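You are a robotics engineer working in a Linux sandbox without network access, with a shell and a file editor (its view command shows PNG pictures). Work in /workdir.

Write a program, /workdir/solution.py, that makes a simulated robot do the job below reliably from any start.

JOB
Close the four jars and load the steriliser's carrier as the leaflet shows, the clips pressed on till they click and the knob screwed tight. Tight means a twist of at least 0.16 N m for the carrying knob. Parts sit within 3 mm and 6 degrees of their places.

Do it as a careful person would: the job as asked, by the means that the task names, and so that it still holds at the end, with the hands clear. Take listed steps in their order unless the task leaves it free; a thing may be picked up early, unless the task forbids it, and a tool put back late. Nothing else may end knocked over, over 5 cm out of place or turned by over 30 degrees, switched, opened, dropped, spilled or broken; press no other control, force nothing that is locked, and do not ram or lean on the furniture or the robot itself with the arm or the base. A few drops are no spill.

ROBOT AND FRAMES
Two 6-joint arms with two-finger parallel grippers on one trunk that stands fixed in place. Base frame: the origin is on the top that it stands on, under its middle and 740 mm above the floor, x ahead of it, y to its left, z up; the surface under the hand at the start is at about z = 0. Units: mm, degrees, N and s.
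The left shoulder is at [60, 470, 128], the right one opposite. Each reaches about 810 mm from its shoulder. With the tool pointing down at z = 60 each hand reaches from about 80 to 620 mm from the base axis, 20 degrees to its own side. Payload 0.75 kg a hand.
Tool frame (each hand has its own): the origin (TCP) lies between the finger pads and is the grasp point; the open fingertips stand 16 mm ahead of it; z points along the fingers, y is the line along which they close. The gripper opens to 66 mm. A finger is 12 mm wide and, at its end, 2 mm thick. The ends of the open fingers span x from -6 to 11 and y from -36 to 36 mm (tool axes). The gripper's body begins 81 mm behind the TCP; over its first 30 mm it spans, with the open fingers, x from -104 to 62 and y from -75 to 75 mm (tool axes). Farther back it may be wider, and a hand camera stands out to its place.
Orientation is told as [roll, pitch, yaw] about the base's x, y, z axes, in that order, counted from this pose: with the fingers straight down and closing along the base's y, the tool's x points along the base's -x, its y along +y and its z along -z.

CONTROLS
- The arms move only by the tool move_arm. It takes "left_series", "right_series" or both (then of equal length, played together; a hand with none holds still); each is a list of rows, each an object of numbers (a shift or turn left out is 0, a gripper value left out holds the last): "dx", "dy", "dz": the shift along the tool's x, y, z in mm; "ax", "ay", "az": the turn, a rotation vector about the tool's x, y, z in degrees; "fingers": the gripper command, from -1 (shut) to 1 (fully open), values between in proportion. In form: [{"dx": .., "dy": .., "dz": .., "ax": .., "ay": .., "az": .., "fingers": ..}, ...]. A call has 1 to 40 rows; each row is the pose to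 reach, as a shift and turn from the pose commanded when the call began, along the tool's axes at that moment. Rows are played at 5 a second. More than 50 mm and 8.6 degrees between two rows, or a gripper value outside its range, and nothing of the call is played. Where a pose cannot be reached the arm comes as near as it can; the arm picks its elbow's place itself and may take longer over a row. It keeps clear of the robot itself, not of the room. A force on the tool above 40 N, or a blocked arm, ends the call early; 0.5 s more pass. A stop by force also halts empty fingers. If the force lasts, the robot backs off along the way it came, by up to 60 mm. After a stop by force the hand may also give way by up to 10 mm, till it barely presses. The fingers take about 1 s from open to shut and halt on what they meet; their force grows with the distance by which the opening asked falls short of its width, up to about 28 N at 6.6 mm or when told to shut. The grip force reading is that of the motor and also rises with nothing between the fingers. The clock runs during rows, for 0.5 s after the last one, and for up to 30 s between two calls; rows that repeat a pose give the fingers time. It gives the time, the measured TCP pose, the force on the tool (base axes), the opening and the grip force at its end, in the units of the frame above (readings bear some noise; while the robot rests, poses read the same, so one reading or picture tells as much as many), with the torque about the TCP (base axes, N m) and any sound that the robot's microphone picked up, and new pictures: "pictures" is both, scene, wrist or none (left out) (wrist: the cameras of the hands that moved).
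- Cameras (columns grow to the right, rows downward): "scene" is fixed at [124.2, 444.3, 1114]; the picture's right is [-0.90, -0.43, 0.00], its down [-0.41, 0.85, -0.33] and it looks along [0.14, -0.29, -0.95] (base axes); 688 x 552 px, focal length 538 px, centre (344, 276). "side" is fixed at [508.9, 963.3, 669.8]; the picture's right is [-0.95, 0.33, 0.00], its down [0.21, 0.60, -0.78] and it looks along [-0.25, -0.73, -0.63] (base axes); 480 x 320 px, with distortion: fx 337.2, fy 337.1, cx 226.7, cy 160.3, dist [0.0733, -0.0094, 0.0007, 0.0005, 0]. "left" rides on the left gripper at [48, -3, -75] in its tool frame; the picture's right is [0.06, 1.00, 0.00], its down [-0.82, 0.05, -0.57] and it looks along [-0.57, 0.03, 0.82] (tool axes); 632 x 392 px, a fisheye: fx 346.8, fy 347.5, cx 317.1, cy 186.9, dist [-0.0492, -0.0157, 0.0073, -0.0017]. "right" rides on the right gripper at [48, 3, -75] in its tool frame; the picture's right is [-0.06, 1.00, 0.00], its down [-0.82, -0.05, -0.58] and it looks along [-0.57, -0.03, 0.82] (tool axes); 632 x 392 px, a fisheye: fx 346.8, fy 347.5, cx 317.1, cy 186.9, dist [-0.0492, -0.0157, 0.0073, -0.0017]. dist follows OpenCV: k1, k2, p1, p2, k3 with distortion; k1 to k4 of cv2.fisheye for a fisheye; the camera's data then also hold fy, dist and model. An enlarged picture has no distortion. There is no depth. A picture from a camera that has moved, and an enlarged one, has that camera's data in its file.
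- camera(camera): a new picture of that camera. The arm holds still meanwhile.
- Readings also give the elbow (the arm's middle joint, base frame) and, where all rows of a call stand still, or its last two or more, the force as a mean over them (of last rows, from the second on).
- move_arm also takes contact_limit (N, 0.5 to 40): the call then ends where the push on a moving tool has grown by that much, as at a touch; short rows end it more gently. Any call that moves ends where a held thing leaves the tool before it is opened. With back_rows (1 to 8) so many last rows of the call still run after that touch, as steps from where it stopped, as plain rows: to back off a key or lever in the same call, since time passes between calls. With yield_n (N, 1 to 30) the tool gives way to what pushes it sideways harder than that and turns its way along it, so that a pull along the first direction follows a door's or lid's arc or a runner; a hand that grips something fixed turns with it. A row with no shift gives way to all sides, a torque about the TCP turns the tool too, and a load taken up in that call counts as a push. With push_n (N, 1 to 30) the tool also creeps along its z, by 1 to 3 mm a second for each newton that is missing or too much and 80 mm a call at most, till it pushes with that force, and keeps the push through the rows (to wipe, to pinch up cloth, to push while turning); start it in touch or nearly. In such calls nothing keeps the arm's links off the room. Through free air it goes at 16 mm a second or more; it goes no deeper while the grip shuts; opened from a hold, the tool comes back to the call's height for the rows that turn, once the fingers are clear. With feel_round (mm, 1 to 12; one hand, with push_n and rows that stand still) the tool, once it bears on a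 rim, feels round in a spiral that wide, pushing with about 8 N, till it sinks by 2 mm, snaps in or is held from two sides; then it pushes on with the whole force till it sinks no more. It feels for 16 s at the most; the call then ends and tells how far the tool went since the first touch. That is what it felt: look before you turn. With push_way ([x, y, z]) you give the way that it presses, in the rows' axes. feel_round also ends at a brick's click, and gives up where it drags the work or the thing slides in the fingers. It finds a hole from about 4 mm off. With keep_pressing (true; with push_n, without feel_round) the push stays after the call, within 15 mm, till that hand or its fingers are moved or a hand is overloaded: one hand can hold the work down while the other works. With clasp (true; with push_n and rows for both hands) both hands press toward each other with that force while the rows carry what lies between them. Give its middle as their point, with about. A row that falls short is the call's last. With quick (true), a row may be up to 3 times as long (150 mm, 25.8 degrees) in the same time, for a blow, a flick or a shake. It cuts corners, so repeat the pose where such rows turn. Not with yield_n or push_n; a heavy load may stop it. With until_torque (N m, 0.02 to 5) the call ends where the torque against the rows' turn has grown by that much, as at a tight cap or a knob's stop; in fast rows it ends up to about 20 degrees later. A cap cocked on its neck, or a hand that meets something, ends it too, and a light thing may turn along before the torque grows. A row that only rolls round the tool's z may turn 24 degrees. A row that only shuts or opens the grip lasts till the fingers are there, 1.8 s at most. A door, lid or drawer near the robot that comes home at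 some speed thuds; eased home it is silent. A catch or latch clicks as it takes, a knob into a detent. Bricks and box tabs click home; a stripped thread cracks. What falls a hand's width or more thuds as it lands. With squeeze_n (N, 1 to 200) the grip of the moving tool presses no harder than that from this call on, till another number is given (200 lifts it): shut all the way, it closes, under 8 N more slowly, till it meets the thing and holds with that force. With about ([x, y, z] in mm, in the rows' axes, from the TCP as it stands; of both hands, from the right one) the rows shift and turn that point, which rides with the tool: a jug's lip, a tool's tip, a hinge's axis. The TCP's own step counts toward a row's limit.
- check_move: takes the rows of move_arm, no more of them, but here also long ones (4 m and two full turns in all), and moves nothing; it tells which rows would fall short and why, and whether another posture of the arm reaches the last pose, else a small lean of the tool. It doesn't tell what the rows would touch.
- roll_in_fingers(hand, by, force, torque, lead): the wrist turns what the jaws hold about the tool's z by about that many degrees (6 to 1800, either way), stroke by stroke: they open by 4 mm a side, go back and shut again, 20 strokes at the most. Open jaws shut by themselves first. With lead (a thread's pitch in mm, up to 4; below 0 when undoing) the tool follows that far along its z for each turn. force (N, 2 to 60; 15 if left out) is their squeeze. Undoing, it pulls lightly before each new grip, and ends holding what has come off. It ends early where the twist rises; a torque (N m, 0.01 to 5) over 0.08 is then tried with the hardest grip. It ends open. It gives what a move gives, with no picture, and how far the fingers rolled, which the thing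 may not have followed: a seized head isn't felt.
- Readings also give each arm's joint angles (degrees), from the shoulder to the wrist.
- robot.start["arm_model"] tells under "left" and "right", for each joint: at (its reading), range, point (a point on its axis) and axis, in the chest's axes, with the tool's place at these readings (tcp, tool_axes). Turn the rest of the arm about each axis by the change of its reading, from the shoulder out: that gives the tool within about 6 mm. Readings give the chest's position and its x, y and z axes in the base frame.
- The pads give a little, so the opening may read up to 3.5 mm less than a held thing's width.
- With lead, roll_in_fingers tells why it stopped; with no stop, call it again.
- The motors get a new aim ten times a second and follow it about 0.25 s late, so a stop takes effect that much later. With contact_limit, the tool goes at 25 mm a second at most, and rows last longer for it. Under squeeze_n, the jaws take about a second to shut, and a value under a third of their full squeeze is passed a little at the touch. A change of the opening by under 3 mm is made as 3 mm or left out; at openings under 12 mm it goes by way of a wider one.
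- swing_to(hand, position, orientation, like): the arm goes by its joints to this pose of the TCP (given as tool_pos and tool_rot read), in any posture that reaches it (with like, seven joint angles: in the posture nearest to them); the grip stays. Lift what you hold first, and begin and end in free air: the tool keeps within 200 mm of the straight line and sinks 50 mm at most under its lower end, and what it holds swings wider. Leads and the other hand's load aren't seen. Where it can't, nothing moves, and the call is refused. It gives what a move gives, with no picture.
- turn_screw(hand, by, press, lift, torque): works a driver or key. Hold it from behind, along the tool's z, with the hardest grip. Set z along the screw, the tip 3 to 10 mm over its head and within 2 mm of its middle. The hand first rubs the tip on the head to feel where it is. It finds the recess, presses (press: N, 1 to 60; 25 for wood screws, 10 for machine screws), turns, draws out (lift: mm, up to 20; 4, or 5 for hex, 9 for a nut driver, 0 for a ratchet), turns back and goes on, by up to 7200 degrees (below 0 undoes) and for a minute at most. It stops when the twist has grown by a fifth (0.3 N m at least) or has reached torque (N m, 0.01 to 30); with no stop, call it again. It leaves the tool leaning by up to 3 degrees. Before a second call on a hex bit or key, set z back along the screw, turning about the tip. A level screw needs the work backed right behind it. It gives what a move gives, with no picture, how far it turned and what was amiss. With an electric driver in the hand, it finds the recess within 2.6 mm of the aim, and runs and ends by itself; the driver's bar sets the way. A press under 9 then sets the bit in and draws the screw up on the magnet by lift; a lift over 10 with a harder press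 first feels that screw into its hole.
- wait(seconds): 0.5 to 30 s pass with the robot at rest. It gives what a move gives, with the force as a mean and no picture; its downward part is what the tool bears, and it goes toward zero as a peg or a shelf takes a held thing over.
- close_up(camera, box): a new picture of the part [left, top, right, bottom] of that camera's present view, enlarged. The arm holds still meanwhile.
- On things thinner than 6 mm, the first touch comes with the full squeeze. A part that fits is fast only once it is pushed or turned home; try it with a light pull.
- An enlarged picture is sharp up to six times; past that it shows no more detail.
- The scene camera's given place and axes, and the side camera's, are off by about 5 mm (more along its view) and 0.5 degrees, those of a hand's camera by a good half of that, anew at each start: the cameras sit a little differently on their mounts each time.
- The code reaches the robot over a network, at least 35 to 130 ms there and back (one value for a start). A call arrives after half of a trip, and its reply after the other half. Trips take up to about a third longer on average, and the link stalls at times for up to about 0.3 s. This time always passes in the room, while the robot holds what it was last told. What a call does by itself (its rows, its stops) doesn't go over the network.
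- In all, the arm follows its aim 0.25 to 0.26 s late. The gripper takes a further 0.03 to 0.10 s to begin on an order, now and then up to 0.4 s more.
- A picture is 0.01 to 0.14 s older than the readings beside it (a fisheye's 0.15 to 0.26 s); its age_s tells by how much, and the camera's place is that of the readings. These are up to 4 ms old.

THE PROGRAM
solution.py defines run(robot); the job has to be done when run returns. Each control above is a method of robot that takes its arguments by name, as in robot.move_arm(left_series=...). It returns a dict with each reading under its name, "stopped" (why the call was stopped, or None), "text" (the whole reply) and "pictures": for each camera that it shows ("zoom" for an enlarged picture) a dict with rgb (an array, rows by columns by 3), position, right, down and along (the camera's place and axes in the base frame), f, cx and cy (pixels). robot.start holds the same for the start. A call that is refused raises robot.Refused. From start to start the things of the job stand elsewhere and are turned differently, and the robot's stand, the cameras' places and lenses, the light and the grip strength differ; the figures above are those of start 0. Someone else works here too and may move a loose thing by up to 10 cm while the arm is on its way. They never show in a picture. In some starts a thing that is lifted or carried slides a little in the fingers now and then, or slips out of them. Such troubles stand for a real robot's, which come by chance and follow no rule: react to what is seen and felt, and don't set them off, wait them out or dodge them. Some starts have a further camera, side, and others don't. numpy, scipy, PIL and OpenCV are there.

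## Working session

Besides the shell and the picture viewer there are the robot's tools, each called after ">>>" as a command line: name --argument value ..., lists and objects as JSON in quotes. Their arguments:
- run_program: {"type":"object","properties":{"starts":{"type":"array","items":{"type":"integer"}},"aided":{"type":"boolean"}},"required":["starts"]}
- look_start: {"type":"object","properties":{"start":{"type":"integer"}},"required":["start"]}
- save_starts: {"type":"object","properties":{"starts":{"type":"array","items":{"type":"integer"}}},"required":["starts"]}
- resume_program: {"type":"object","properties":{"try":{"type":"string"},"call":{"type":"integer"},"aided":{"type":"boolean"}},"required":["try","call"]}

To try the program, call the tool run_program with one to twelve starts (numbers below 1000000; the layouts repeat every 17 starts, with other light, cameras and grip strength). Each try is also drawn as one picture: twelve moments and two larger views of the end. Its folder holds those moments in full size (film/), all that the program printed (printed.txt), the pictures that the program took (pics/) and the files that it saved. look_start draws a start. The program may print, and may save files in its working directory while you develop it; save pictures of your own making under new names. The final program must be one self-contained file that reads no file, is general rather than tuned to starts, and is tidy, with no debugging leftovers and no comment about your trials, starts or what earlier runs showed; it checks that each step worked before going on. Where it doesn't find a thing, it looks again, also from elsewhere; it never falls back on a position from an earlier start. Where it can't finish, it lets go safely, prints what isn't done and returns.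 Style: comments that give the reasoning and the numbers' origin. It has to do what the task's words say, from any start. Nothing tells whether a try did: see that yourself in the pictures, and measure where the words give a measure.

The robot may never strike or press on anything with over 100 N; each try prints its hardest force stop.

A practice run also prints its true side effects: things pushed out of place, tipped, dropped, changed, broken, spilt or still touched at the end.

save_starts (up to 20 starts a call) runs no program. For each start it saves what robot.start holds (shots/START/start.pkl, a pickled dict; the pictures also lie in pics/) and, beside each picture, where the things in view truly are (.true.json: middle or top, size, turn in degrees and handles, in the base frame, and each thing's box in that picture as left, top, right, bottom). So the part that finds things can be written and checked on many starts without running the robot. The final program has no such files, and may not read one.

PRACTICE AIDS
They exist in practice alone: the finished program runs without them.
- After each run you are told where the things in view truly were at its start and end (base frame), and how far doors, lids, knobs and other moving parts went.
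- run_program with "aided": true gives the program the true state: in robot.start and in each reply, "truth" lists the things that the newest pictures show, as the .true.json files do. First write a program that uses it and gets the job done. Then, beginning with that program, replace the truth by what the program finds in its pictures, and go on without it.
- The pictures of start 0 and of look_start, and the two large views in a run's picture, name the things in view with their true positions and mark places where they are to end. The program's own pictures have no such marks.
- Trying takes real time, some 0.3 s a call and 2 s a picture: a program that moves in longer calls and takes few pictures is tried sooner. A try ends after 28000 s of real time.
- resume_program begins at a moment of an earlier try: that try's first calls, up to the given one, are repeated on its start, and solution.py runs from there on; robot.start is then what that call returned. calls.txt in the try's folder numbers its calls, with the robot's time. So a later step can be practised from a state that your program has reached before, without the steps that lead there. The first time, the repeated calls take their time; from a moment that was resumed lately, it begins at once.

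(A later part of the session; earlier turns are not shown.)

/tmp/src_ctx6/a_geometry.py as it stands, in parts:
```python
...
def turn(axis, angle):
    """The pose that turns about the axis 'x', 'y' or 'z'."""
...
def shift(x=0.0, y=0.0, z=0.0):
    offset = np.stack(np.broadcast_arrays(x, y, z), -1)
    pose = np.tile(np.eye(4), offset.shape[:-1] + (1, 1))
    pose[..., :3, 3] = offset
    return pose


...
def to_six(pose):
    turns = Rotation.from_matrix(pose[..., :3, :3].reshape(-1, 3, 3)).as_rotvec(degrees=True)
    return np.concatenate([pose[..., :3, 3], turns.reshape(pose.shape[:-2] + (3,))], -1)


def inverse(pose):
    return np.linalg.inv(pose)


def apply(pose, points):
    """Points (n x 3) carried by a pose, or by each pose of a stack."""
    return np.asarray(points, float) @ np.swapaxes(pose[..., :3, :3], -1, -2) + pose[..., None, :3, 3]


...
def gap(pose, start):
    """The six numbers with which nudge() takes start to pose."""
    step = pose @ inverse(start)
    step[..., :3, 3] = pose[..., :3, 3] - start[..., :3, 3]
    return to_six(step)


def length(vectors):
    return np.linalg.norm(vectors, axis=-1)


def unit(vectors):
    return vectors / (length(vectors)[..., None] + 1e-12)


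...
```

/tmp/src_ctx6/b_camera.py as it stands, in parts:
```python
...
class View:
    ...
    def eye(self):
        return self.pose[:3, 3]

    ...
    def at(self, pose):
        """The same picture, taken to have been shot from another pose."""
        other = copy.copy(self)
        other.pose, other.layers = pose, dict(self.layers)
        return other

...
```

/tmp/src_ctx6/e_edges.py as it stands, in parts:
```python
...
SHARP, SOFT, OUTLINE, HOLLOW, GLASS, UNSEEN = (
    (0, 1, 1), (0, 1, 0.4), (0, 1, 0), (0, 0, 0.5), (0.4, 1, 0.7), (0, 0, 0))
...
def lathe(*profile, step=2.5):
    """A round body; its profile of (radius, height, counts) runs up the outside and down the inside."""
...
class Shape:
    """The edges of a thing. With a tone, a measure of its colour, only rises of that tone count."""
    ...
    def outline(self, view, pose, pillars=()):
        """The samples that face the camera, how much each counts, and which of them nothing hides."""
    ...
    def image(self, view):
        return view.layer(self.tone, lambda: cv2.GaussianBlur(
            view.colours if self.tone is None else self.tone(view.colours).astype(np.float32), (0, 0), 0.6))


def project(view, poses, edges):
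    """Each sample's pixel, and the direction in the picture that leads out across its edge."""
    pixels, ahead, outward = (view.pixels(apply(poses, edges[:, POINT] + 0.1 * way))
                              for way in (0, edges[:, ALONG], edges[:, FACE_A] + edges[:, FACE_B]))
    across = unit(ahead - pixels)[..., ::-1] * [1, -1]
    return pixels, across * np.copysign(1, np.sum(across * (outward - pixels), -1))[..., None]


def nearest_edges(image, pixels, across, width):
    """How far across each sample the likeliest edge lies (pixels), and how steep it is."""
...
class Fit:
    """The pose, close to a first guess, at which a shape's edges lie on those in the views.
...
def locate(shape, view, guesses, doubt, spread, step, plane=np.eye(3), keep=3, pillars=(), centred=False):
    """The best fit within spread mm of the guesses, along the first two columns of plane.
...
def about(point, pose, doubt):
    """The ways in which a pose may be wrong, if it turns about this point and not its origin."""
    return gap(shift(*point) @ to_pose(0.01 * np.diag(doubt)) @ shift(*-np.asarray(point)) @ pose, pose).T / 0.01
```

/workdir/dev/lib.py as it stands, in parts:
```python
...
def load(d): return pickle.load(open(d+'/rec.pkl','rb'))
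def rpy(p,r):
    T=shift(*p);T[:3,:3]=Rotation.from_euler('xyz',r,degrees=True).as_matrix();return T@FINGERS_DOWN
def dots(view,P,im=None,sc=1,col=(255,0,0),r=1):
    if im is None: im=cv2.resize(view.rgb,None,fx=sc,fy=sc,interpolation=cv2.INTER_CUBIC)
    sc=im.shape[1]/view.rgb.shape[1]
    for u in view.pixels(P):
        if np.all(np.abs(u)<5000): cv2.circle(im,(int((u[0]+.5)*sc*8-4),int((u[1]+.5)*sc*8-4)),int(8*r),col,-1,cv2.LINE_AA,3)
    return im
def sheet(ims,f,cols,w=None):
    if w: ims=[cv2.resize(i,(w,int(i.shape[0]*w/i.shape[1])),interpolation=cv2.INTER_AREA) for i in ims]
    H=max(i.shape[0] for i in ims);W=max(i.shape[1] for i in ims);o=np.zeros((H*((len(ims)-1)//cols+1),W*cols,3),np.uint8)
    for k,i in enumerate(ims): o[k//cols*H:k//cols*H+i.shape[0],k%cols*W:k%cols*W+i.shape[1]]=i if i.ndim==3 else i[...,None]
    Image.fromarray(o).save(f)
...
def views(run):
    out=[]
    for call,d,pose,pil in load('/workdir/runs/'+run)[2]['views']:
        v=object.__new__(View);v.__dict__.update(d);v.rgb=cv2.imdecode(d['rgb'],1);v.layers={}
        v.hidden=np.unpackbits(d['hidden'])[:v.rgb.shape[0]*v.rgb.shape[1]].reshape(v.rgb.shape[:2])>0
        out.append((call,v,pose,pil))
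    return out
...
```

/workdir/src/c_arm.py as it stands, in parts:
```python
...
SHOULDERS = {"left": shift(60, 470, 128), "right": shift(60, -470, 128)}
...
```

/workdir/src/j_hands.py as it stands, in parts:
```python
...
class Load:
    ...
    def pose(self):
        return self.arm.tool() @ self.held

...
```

```bash
cd /workdir; cat > /tmp/q.py <<'E'
exec(open('dev/lib.py').read())
st,calls,S=load('runs/030_start24')
def cam(d):
    T=shift(*d['position']);T[:3,:3]=Rotation.from_matrix(np.transpose([d['right'],d['down'],d['along']])).as_matrix();return T
M={s:inverse(rpy(st[s+'_tool_pos'],st[s+'_tool_rot']))@cam(st['pictures'][s]) for s in('left','right')}
out=[];last=None
for i,(n,k,r) in enumerate(calls):
    if n=='close_up' and k['camera']!='scene':
        s=k['camera'];T=cam(r['pictures']['zoom'])@inverse(M[s]);T0=rpy(last[s+'_tool_pos'],last[s+'_tool_rot'])
        nx=next(c[2] for c in calls[i+1:] if 't' in c[2] and 'left_tool_pos' in c[2]) if i<len(calls)-3 else last
        out.append((ln,gap(T,T0)))
        if len(out) in(30,31): print(r['pictures']['zoom'],{a:b for a,b in r.items() if a!='pictures'})
    elif isinstance(r,dict) and 'left_tool_pos' in r: last=r;ln=n
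for n in('move_arm','swing_to'):
    G=np.array([g for m,g in out if m==n]);print(n,len(G),'rms',np.sqrt((G**2).mean(0)),'max',abs(G).max(0),'mean',G.mean(0))
E
python3 /tmp/q.py; cat > dev/k2.py <<'E'
exec(open('dev/lib.py').read())
VV={c:(v,p) for c,v,p,_ in views('031_start24')}
ims=[]
for c in (1031,1076,1049,1052):
    v,p=VV[c];ims.append(v.rgb)
    print(c,to_six(p),v.focal,v.eye)
sheet(ims,'/tmp/m.png',2)
E
python3 dev/k2.py; grep -h thermometer runs/030_start*/out.txt | head; python3 - <<'E'
import json,glob
for s in range(17):
    T=json.load(open(glob.glob(f'/workdir/shots/{s}/pics/*scene*true*')[0]))['things']
    print([(t['centre'],t['size'],t['tilt'],t['foot_top_z']) for t in T if 'thermo' in t['name']])
E
```

```text
{'position': array([453.9, 113.3, 196. ]), 'right': array([ 1.  , -0.03,  0.03]), 'down': array([-0.04, -0.7 ,  0.72]), 'along': array([ 0.  , -0.72, -0.7 ]), 'f': 750.0, 'cx': 308.8, 'cy': 495.8, 'age_s': 0.235} {'stopped': None, 'text': '2.16 times; it has an f, cx and cy of its own', '2.16 times; it has an f, cx and cy of its own': '', 'truth': [{'name': 'jar carrier', 'centre': [410.0, 13.0, 74.0], 'size': [214.0, 214.0, 147.0], 'yaw': -92.0, 'tilt': 0, 'foot_top_z': [0.0, 147.0]}, {'name': 'cherry jar', 'centre': [458.0, 59.0, 53.0], 'size': [57.0, 57.0, 81.0], 'yaw': -153.0, 'tilt': 0, 'foot_top_z': [12.0, 93.0]}, {'name': 'rubber seal', 'centre': [272.0, -196.0, 18.0], 'size': [68.0, 57.0, 4.0], 'yaw': 180.0, 'tilt': 0, 'foot_top_z': [16.0, 20.0]}, {'name': 'glass lid', 'centre': [345.0, 290.0, 9.0], 'size': [57.0, 57.0, 17.0], 'yaw': -140.0, 'tilt': 0, 'foot_top_z': [0.0, 17.0]}, {'name': 'bean jar', 'centre': [441.0, 322.0, 41.0], 'size': [57.0, 57.0, 81.0], 'yaw': -76.0, 'tilt': 0, 'foot_top_z': [0.0, 81.0]}, {'name': 'rubber seal',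 'centre': [272.0, -280.0, 18.0], 'size': [68.0, 57.0, 4.0], 'yaw': 180.0, 'tilt': 0, 'foot_top_z': [16.0, 20.0]}, {'name': 'glass lid', 'centre': [187.0, 123.0, 9.0], 'size': [57.0, 57.0, 17.0], 'yaw': -138.0, 'tilt': 0, 'foot_top_z': [0.0, 17.0]}, {'name': 'mirabelle jar', 'centre': [365.0, 61.0, 53.0], 'size': [57.0, 57.0, 81.0], 'yaw': 174.0, 'tilt': 0, 'foot_top_z': [12.0, 93.0]}, {'name': 'rubber seal', 'centre': [271.0, -364.0, 18.0], 'size': [68.0, 57.0, 4.0], 'yaw': 180.0, 'tilt': 0, 'foot_top_z': [16.0, 20.0]}, {'name': 'glass lid', 'centre': [207.0, 214.0, 9.0], 'size': [57.0, 57.0, 17.0], 'yaw': 3.0, 'tilt': 0, 'foot_top_z': [0.0, 17.0]}, {'name': 'damson jar', 'centre': [594.0, 17.0, 41.0], 'size': [57.0, 57.0, 81.0], 'yaw': 108.0, 'tilt': 0, 'foot_top_z': [0.0, 81.0]}, {'name': 'rubber seal', 'centre': [271.0, -448.0, 18.0], 'size': [68.0, 57.0, 4.0], 'yaw': 180.0, 'tilt': 0, 'foot_top_z': [16.0, 20.0]}, {'name': 'glass lid', 'centre': [340.0, 182.0, 9.0], 'size': [57.0, 57.0, 17.0], 'yaw': 79.0, 'tilt': 0, 'foot_top_z': [0.0, 17.0]}, {'name': 'preserving thermometer', 'centre': [618.0, -137.0, 98.0], 'size': [17.0, 17.0, 184.0], 'yaw': -91.0, 'tilt': 0, 'foot_top_z': [6.0, 190.0]}, {'name': 'spring clip', 'centre': [698.0, -325.0, 7.0], 'size': [68.0, 14.0, 34.0], 'yaw': -66.0, 'tilt': 90, 'foot_top_z': [0.0, 14.0]}, {'name': 'spring clip', 'centre': [179.0, 20.0, 7.0], 'size': [68.0, 14.0, 34.0], 'yaw': -126.0, 'tilt': 90, 'foot_top_z': [0.0, 14.0]}]}
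{'position': array([432.6, 325.8, 192.1]), 'right': array([ 0.31,  0.95, -0.  ]), 'down': array([ 0.91, -0.29,  0.3 ]), 'along': array([ 0.29, -0.1 , -0.95]), 'f': 642.4, 'cx': 318.7, 'cy': 435.5, 'age_s': 0.24} {'stopped': None, 'text': '1.85 times; it has an f, cx and cy of its own', '1.85 times; it has an f, cx and cy of its own': '', 'truth': [{'name': 'jar carrier', 'centre': [410.0, 13.0, 74.0], 'size': [214.0, 214.0, 147.0], 'yaw': -92.0, 'tilt': 0, 'foot_top_z': [0.0, 147.0]}, {'name': 'cherry jar', 'centre': [458.0, 59.0, 53.0], 'size': [57.0, 57.0, 81.0], 'yaw': -153.0, 'tilt': 0, 'foot_top_z': [12.0, 93.0]}, {'name': 'rubber seal', 'centre': [272.0, -196.0, 18.0], 'size': [68.0, 57.0, 4.0], 'yaw': 180.0, 'tilt': 0, 'foot_top_z': [16.0, 20.0]}, {'name': 'glass lid', 'centre': [345.0, 290.0, 9.0], 'size': [57.0, 57.0, 17.0], 'yaw': -140.0, 'tilt': 0, 'foot_top_z': [0.0, 17.0]}, {'name': 'bean jar', 'centre': [441.0, 322.0, 41.0], 'size': [57.0, 57.0, 81.0], 'yaw': -76.0, 'tilt': 0, 'foot_top_z': [0.0, 81.0]}, {'name': 'rubber seal', 'centre': [272.0, -280.0, 18.0], 'size': [68.0, 57.0, 4.0], 'yaw': 180.0, 'tilt': 0, 'foot_top_z': [16.0, 20.0]}, {'name': 'glass lid', 'centre': [187.0, 123.0, 9.0], 'size': [57.0, 57.0, 17.0], 'yaw': -138.0, 'tilt': 0, 'foot_top_z': [0.0, 17.0]}, {'name': 'mirabelle jar', 'centre': [365.0, 61.0, 53.0], 'size': [57.0, 57.0, 81.0], 'yaw': 174.0, 'tilt': 0, 'foot_top_z': [12.0, 93.0]}, {'name': 'rubber seal', 'centre': [271.0, -364.0, 18.0], 'size': [68.0, 57.0, 4.0], 'yaw': 180.0, 'tilt': 0, 'foot_top_z': [16.0, 20.0]}, {'name': 'glass lid', 'centre': [207.0, 214.0, 9.0], 'size': [57.0, 57.0, 17.0], 'yaw': 3.0, 'tilt': 0, 'foot_top_z': [0.0, 17.0]}, {'name': 'damson jar', 'centre': [594.0, 17.0, 41.0], 'size': [57.0, 57.0, 81.0], 'yaw':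 108.0, 'tilt': 0, 'foot_top_z': [0.0, 81.0]}, {'name': 'rubber seal', 'centre': [271.0, -448.0, 18.0], 'size': [68.0, 57.0, 4.0], 'yaw': 180.0, 'tilt': 0, 'foot_top_z': [16.0, 20.0]}, {'name': 'glass lid', 'centre': [340.0, 182.0, 9.0], 'size': [57.0, 57.0, 17.0], 'yaw': 79.0, 'tilt': 0, 'foot_top_z': [0.0, 17.0]}, {'name': 'preserving thermometer', 'centre': [618.0, -137.0, 98.0], 'size': [17.0, 17.0, 184.0], 'yaw': -91.0, 'tilt': 0, 'foot_top_z': [6.0, 190.0]}, {'name': 'spring clip', 'centre': [698.0, -325.0, 7.0], 'size': [68.0, 14.0, 34.0], 'yaw': -66.0, 'tilt': 90, 'foot_top_z': [0.0, 14.0]}, {'name': 'spring clip', 'centre': [179.0, 20.0, 7.0], 'size': [68.0, 14.0, 34.0], 'yaw': -126.0, 'tilt': 90, 'foot_top_z': [0.0, 14.0]}]}
move_arm 189 rms [1.28 1.42 0.54 0.08 0.06 0.06] max [2.73 2.52 2.62 0.23 0.22 0.38] mean [-0.53  0.58  0.06 -0.04 -0.    0.02]
1031 [409.06   6.75 134.97   0.25   0.1  -92.13] [1031. 1031.] [345.05  78.06 229.21]
1076 [ 616.26 -137.25   44.74    0.93   -0.11 -105.97] [682. 682.] [ 598.12 -221.73  323.85]
1049 [-101.83   -1.11  118.23    0.27  135.92    0.44] [761.8 761.8] [ 47.04   3.46 -79.81]
1052 [408.13   7.59  -0.02   0.06   0.02 -92.21] [583.3 583.3] [489.86 -26.82 353.2 ]
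[23]   found thermometer ['[ 515. -231.   98.] 0.82/0.81']
[71] thermometer [ 515.26 -231.35    6.      0.04   -0.07   -0.48]
[23]   found thermometer ['[ 616. -143.   98.] 0.90/0.89']
[70] thermometer [ 616.65 -142.86    6.      0.13   -0.06   -0.6 ]
[22]   found thermometer ['[ 575. -155.   98.] 0.99/0.93']
[67] thermometer [ 575.49 -155.24    6.      0.02   -0.09   -1.09]
[([573.0, -157.0, 98.0], [17.0, 17.0, 184.0], 0, [6.0, 190.0])]
[([568.0, -118.0, 98.0], [17.0, 17.0, 184.0], 0, [6.0, 190.0])]
[([509.0, -225.0, 98.0], [17.0, 17.0, 184.0], 0, [6.0, 190.0])]
[([491.0, -96.0, 98.0], [17.0, 17.0, 184.0], 0, [6.0, 190.0])]
[([610.0, -116.0, 98.0], [17.0, 17.0, 184.0], 0, [6.0, 190.0])]
[([548.0, -176.0, 98.0], [17.0, 17.0, 184.0], 0, [6.0, 190.0])]
[([591.0, -75.0, 98.0], [17.0, 17.0, 184.0], 0, [6.0, 190.0])]
[([618.0, -137.0, 98.0], [17.0, 17.0, 184.0], 0, [6.0, 190.0])]
[([554.0, -121.0, 98.0], [17.0, 17.0, 184.0], 0, [6.0, 190.0])]
[([555.0, -121.0, 98.0], [17.0, 17.0, 184.0], 0, [6.0, 190.0])]
[([357.0, -196.0, 98.0], [17.0, 17.0, 184.0], 0, [6.0, 190.0])]
[([581.0, -211.0, 98.0], [17.0, 17.0, 184.0], 0, [6.0, 190.0])]
[([533.0, -165.0, 98.0], [17.0, 17.0, 184.0], 0, [6.0, 190.0])]
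[([396.0, -172.0, 98.0], [17.0, 17.0, 184.0], 0, [6.0, 190.0])]
[([347.0, -280.0, 98.0], [17.0, 17.0, 184.0], 0, [6.0, 190.0])]
[([542.0, -304.0, 98.0], [17.0, 17.0, 184.0], 0, [6.0, 190.0])]
[([576.0, -114.0, 98.0], [17.0, 17.0, 184.0], 0, [6.0, 190.0])]/tmp/q.py:15: RuntimeWarning: Mean of empty slice.
  G=np.array([g for m,g in out if m==n]);print(n,len(G),'rms',np.sqrt((G**2).mean(0)),'max',abs(G).max(0),'mean',G.mean(0))
numpy/_core/_methods.py:144: RuntimeWarning: invalid value encountered in scalar divide
  ret = ret.dtype.type(ret / rcount)
Traceback (most recent call last):
  File "/tmp/q.py", line 15, in <module>
    G=np.array([g for m,g in out if m==n]);print(n,len(G),'rms',np.sqrt((G**2).mean(0)),'max',abs(G).max(0),'mean',G.mean(0))
                                                                                              ~~~~~~~~~~^^^
ValueError: zero-size array to reduction operation maximum which has no identity
```

View /tmp/m.png

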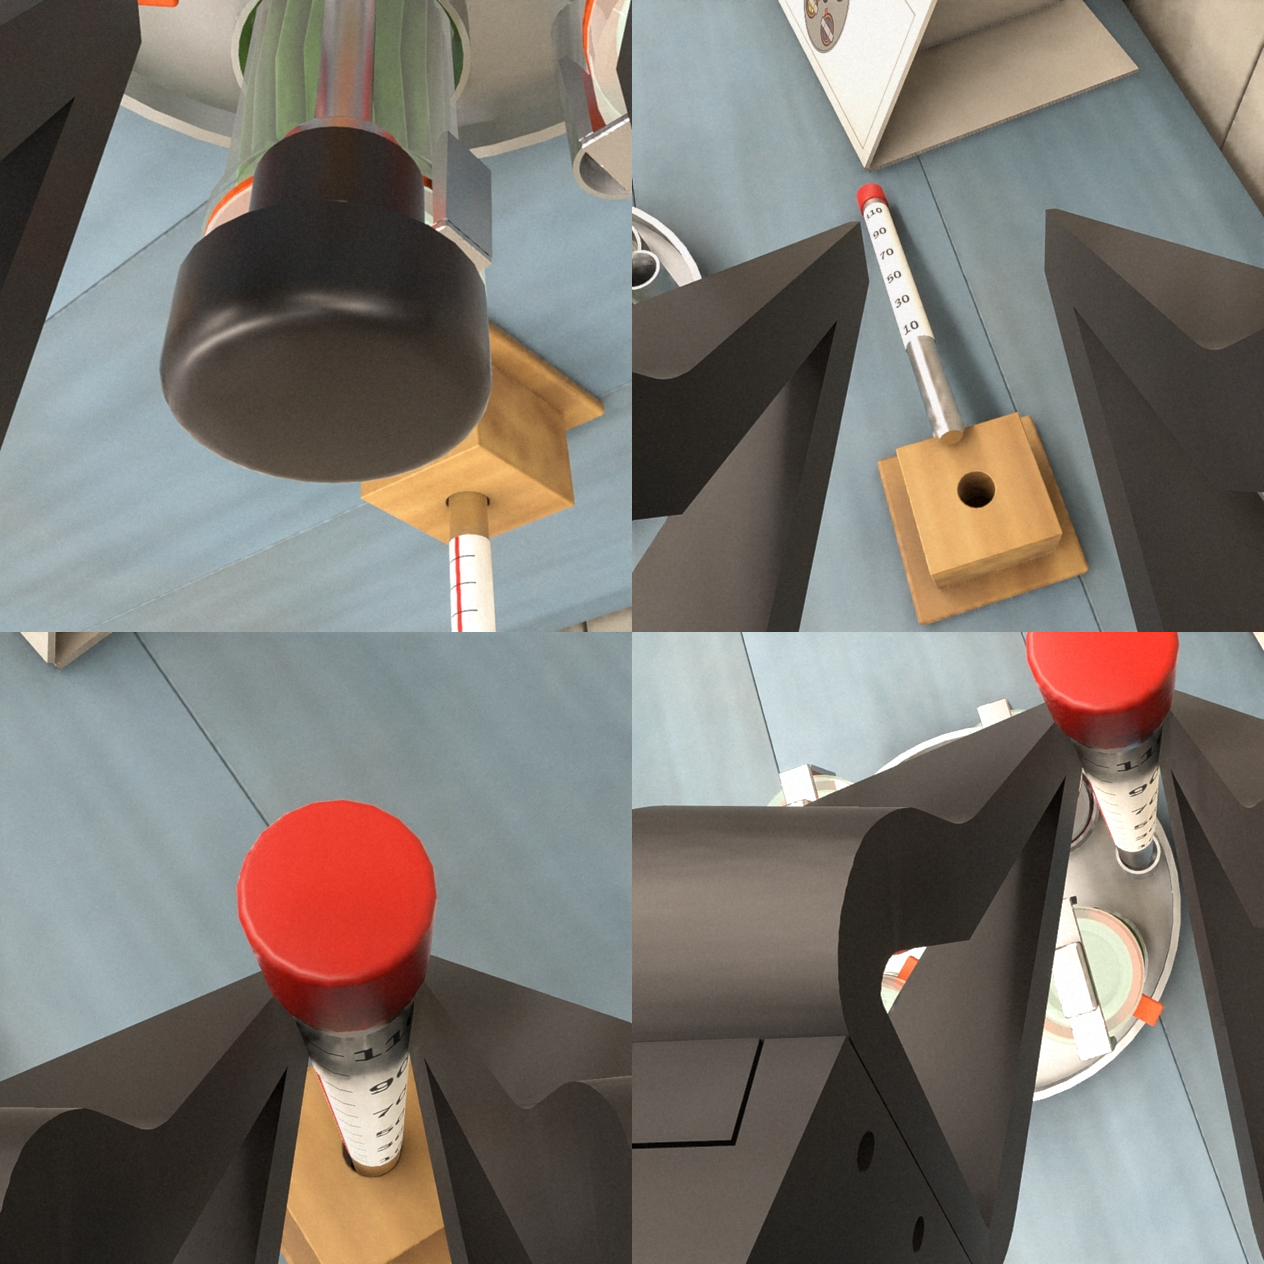

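```bash
cd /workdir; cat > /tmp/q.py <<'E'
exec(open('dev/lib.py').read())
for run in ('030_start24','030_start19','031_start24'):
  st,calls,S=load('runs/'+run)
  if run[2]=='1': st=load('runs/030_start24')[0]
  def cam(d):
    T=shift(*d['position']);T[:3,:3]=Rotation.from_matrix(np.transpose([d['right'],d['down'],d['along']])).as_matrix();return T
  out={};last=None
  for i,(n,k,r) in enumerate(calls[:900 if run[2]=='0' else 240]):
    if n=='close_up' and k['camera']!='scene':
        s=k['camera'];T0=rpy(last[s+'_tool_pos'],last[s+'_tool_rot']);C=cam(r['pictures']['zoom'])
        M=inverse(rpy(st[s+'_tool_pos'],st[s+'_tool_rot']))@cam(st['pictures'][s])
        g=gap(C,T0@M);rad=unit((T0-SHOULDERS[s])[:2,3])
        out.setdefault((s,ln),[]).append([*g[:3],*(T0[:3,:3].T@g[:3]),g[:2]@rad,g[1]*rad[0]-g[0]*rad[1]])
    elif isinstance(r,dict) and 'left_tool_pos' in r: last=r;ln=n
  for k,G in out.items(): G=np.array(G);print(run,k,len(G),'mean',G.mean(0),'sd',G.std(0))
E
python3 /tmp/q.py
```

```text
030_start24 ('left', 'move_arm') 101 mean [-1.27  0.07 -0.19 -1.13 -0.86  0.01 -0.87 -0.98] sd [0.94 1.31 0.61 0.9  1.25 0.49 0.92 1.28]
030_start24 ('right', 'move_arm') 86 mean [ 0.37  1.32  0.26 -0.16 -1.21  0.    1.23  0.58] sd [0.84 0.8  0.26 0.97 0.86 0.46 0.9  0.76]
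030_start19 ('left', 'move_arm') 63 mean [ 0.46 -1.26  0.    0.44  1.45  0.51  1.3  -0.29] sd [1.23 1.45 0.42 1.18 1.13 0.63 1.42 1.27]
030_start19 ('right', 'move_arm') 93 mean [-0.94 -0.59  0.16 -0.97  0.98 -0.03 -1.02  0.25] sd [0.95 0.95 0.57 0.75 0.85 0.44 1.07 0.89]
031_start24 ('right', 'move_arm') 10 mean [ 0.06  1.62  0.44  0.33 -1.2   0.52  0.98  1.19] sd [1.01 0.39 0.31 1.45 0.33 0.25 0.67 1.  ]
031_start24 ('right', 'swing_to') 2 mean [ 0.27  1.69  0.25 -0.08 -1.49  0.41  1.12  1.23] sd [1.03 0.01 0.2  1.3  0.08 0.01 0.92 0.62]
031_start24 ('left', 'move_arm') 3 mean [-0.86 -1.21  0.07 -0.41 -1.43 -0.01  0.45 -1.41] sd [0.05 0.01 0.22 0.04 0.04 0.22 0.03 0.04]
```

```bash
cd /workdir; cat > /tmp/q.py <<'E'
exec(open('dev/lib.py').read())
for run in ('030_start24','030_start19','031_start24'):
  st,calls,S=load('runs/'+run)
  out={};last=None
  for i,(n,k,r) in enumerate(calls):
    if n in('close_up','camera') and k['camera']!='scene':
        s=k['camera'];T0=rpy(last[s+'_tool_pos'],last[s+'_tool_rot']);p=list(r['pictures'].values())[0]
        out.setdefault(s,[]).append((T0,p['position'],ln,n))
    elif isinstance(r,dict) and 'left_tool_pos' in r: last=r;ln=n
  for s,L in out.items():
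    A=np.vstack([np.hstack([np.eye(3),T[:3,:3]]) for T,*_ in L]);b=np.concatenate([p-T[:3,3] for T,p,*_ in L])
    x=np.linalg.lstsq(A,b,rcond=None)[0];R=(b-A@x).reshape(-1,3)
    print(run,s,len(L),x,'res sd',R.std(0),'max',abs(R).max(0),[R[i] for i,l in enumerate(L) if l[2]=='swing_to'])
    if run[2]=='0':
        T0=rpy(st[s+'_tool_pos'],st[s+'_tool_rot']);print('   start',st['pictures'][s]['position']-T0[:3,3]-x[:3]-T0[:3,:3]@x[3:])
E
python3 /tmp/q.py
```

```text
030_start24 left 103 [ -1.61   0.67   0.65  47.57  -2.83 -75.23] res sd [0.15 0.16 0.3 ] max [0.38 0.43 2.19] []
   start [-0.03  0.08  0.23]
030_start24 right 86 [  0.12   1.25   0.69  47.6    2.88 -75.34] res sd [0.19 0.15 0.2 ] max [0.66 0.4  0.57] []
   start [-0.15 -0.09 -0.21]
030_start19 left 63 [  0.53  -1.57   0.68  47.52  -2.89 -75.24] res sd [0.15 0.18 0.22] max [0.39 0.56 1.07] []
   start [-0.08 -0.27  0.13]
030_start19 right 94 [ -0.97  -0.76   0.72  47.57   2.86 -75.33] res sd [0.19 0.18 0.18] max [0.53 0.4  0.78] []
   start [-0.   -0.14  0.07]
031_start24 right 76 [  0.13   1.23   0.81  47.6    2.85 -75.28] res sd [0.16 0.16 0.19] max [0.52 0.37 0.78] [array([ 0.05,  0.05, -0.24]), array([-0.01, -0.37,  0.13])]
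031_start24 left 94 [ -1.57   0.7    0.54  47.64  -2.83 -75.34] res sd [0.15 0.16 0.15] max [0.44 0.59 0.35] []
```

```bash
cd /workdir; cat > dev/k2.py <<'E'
exec(open('dev/lib.py').read())
VV={c:(v,p) for c,v,p,_ in views('031_start24')}
V=[(VV[c][0],shift(616.5,-142.8,6)) for c in (1039,1045)]
def mk(p):
    rb,rc,zc,zs,rt=p
    return Shape(lathe((rb,zs-1,UNSEEN),(rb,zs,UNSEEN),(rb,zc-4,OUTLINE),(rb,zc-3,UNSEEN),step=4),
      lathe((0,zs,UNSEEN),(rb,zs,OUTLINE),(rb,zs+1,UNSEEN),step=1.5),
      lathe((0,zc,UNSEEN),(rc,zc,OUTLINE),(rc,183,OUTLINE),(rt,184,OUTLINE),(0,184,UNSEEN),step=1.0))
p=np.array([7.3,8.3,168,55,7.6]);x=np.concatenate([p,np.concatenate([q[:3,3] for _,q in V])]);n=len(p)
for i,(v,q) in enumerate(V):
    f=locate(mk(p),v,[q],[3,3,.1,.05,.05,1],4,.4,keep=3);x[n+3*i:n+3*i+2]=f.pose[:2,3];print(f.score,f.pose[:3,3],v.eye)
x0=x.copy()
for width in (12,8,6,4,3,2,2):
    sh=mk(x[:n]);obs=[]
    for i,(v,_) in enumerate(V):
        P=shift(*x[n+3*i:n+3+3*i]);e,c,fr=sh.outline(v,P);px,ac=project(v,P,e);m,st=nearest_edges(sh.image(v),px,ac,width)
        ok=fr&(st>4);obs.append((px[ok]+m[ok,None]*ac[ok],ac[ok],c[ok]))
    def res(x):
        sh=mk(x[:n]);R=[]
        for i,(v,_) in enumerate(V):
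            P=shift(*x[n+3*i:n+3+3*i]);e,c,fr=sh.outline(v,P);px,ac=project(v,P,e);o,a,w=obs[i]
            j=np.argmin(length(o[:,None]-px),1);R.append(w*np.sum((o-px[j])*ac[j],1))
        return np.concatenate(R+[(x-x0)[n+2::3]*5,(x-x0)[:n]*.3])
    x=optimize.least_squares(res,x,loss='soft_l1',max_nfev=8).x
    print(x)
sh=mk(x[:n]);ims=[]
for i,(v,_) in enumerate(V):
    P=shift(*x[n+3*i:n+3+3*i]);f=Fit(sh,[v],P,[1,1,.3,.3,.3,1],widths=(3,2,2));print(f.score)
    e,_,fr=sh.outline(v,P);ims.append(dots(v,apply(P,e[:,:3]),col=(0,0,255)))
v,p0=VV[1049];f=locate(sh,v,[p0,p0@shift(0,0,3),p0@shift(0,0,-3)],[3,3,3,2,2,2],3,.4,np.eye(3)[:,[0,2,1]]);print(f.score,gap(f.pose,p0))
e,_,fr=sh.outline(v,f.pose);ims.append(dots(v,apply(f.pose,e[:,:3]),col=(0,0,255)))
sheet(ims,'/tmp/m.png',3,560)
E
python3 dev/k2.py
```

```text
0.6755336061615792 [ 616.09 -143.31    6.01] [ 617.81 -148.49  292.71]
0.7864933197264111 [ 618.1  -144.77    5.98] [ 594.61 -184.8   266.  ]
[   7.2     8.48  168.04   55.72    7.82  616.12 -143.07    6.16  618.69 -144.06    4.34]
[   7.23    8.48  168.14   55.77    7.86  616.12 -143.07    6.22  618.69 -144.08    4.35]
[   7.24    8.48  168.15   55.89    7.87  616.12 -143.07    6.22  618.69 -144.08    4.34]
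[   7.24    8.48  168.13   55.82    7.87  616.12 -143.07    6.22  618.68 -144.08    4.34]
[   7.24    8.48  168.14   55.76    7.87  616.12 -143.07    6.22  618.69 -144.07    4.33]
[   7.24    8.48  168.08   55.83    7.87  616.12 -143.07    6.22  618.68 -144.09    4.35]
[   7.23    8.48  168.05   55.86    7.87  616.12 -143.07    6.22  618.67 -144.1     4.38]
0.9845398024238934
0.9225649940474923
0.7392161123914601 [ 0.17 -0.22 -0.3   0.14 -0.14 -0.02]
```

View /tmp/m.png

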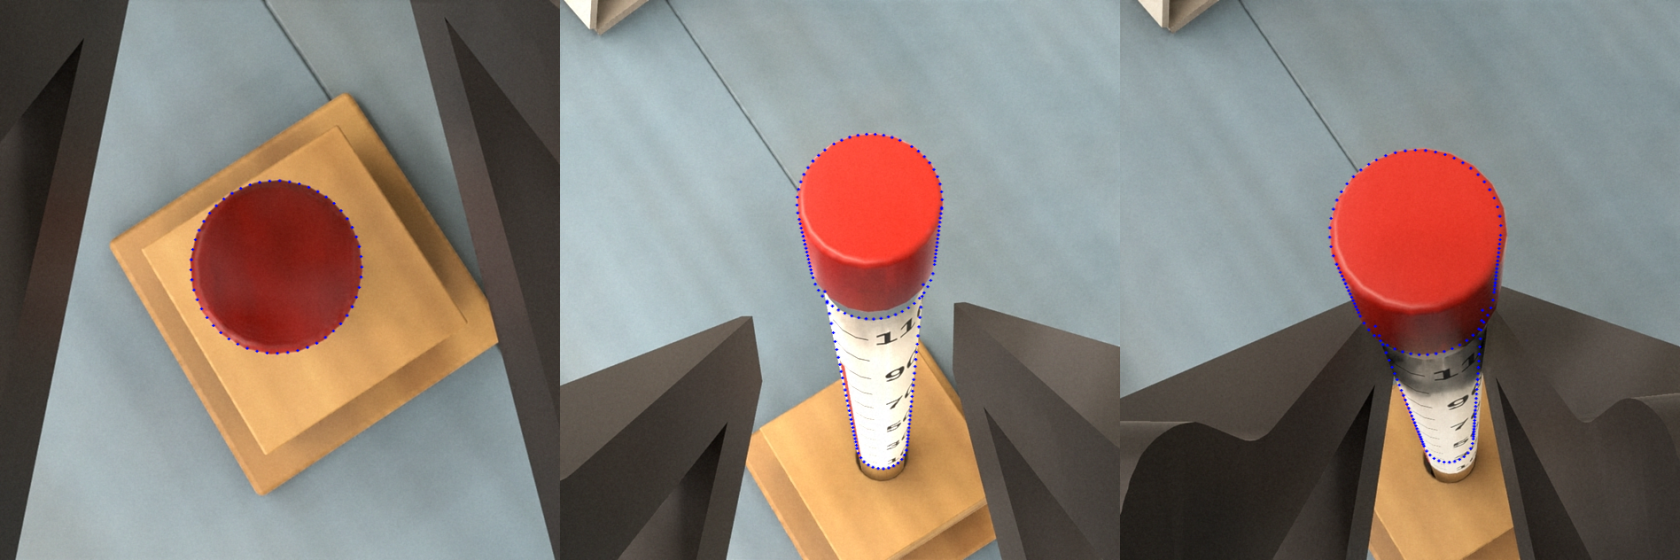

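```bash
cd /workdir; cat > dev/k2.py <<'E'
exec(open('dev/lib.py').read())
VV={c:(v,p) for c,v,p,_ in views('031_start24')}
def mk(zc=170.5,zs=55.8,rf=7.0,foot=False):
    rb,rc=7.25,8.5
    parts=[lathe((0,zs,UNSEEN),(rb,zs,OUTLINE),(rb,160,OUTLINE),(rb,161,UNSEEN),step=2.5),
      lathe((0,zc,UNSEEN),(rc,zc,OUTLINE),(rc,183.3,OUTLINE),(7.9,184,OUTLINE),(0,184,UNSEEN),step=1.5)]
    if foot: parts.append(lathe((0,0,UNSEEN),(rf,0,OUTLINE),(rf,zs-4,OUTLINE),(rf,zs-3,UNSEEN),step=2.5))
    return Shape(*parts)
v49,p49=VV[1049];v52=VV[1052][0];v52=v52.at(v49.pose);v52.hidden=v52.hidden*False
v49=v49.at(v49.pose)
cases=[(VV[1045][0],shift(618.7,-144.1,4.4),False),(v49,p49,False),(v52,p49,True)]
def fit(sh,v,p):
    G=[p@shift(0,0,150+z)@turn('x',a)@turn('y',b)@shift(0,0,-150) for z in(0,-2,2,-4,4) for a in(0,-1,1) for b in(0,-1,1)]
    return locate(sh,v,G,about(apply(p,[[0,0,150]])[0],p,[3,3,3,2,2,2]),2,.5,v.pose[:3,:3],keep=6)
for zc in (169,170,171,172): print(zc,[round(fit(mk(zc,foot=f),v,p).score,2) for v,p,f in cases])
ims=[]
for v,p,ft in cases:
    sh=mk(foot=ft);f=fit(sh,v,p);print(f.score,gap(f.pose,p))
    e,_,fr=sh.outline(v,f.pose);ims.append(dots(v,apply(f.pose,e[:,:3]),sc=2,col=(0,0,255)))
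sheet([ims[0][250:1150,350:950],ims[1][250:1150,350:950],ims[2][:900,664:]],'/tmp/m.png',3)
E
python3 dev/k2.py
```

```text
169 [np.float64(0.82), np.float64(0.89), np.float64(0.81)]
170 [np.float64(0.82), np.float64(0.9), np.float64(0.8)]
171 [np.float64(0.89), np.float64(0.89), np.float64(0.8)]
172 [np.float64(0.84), np.float64(0.87), np.float64(0.8)]
0.8610141262780115 [-1.61 -2.12 -0.61 -0.77  0.55 -0.18]
0.9089399938033614 [-1.32  0.91 -3.59 -0.06 -0.9  -0.16]
0.7979576255334363 [-1.43  1.19 -4.67 -0.14 -1.13 -0.25]
```

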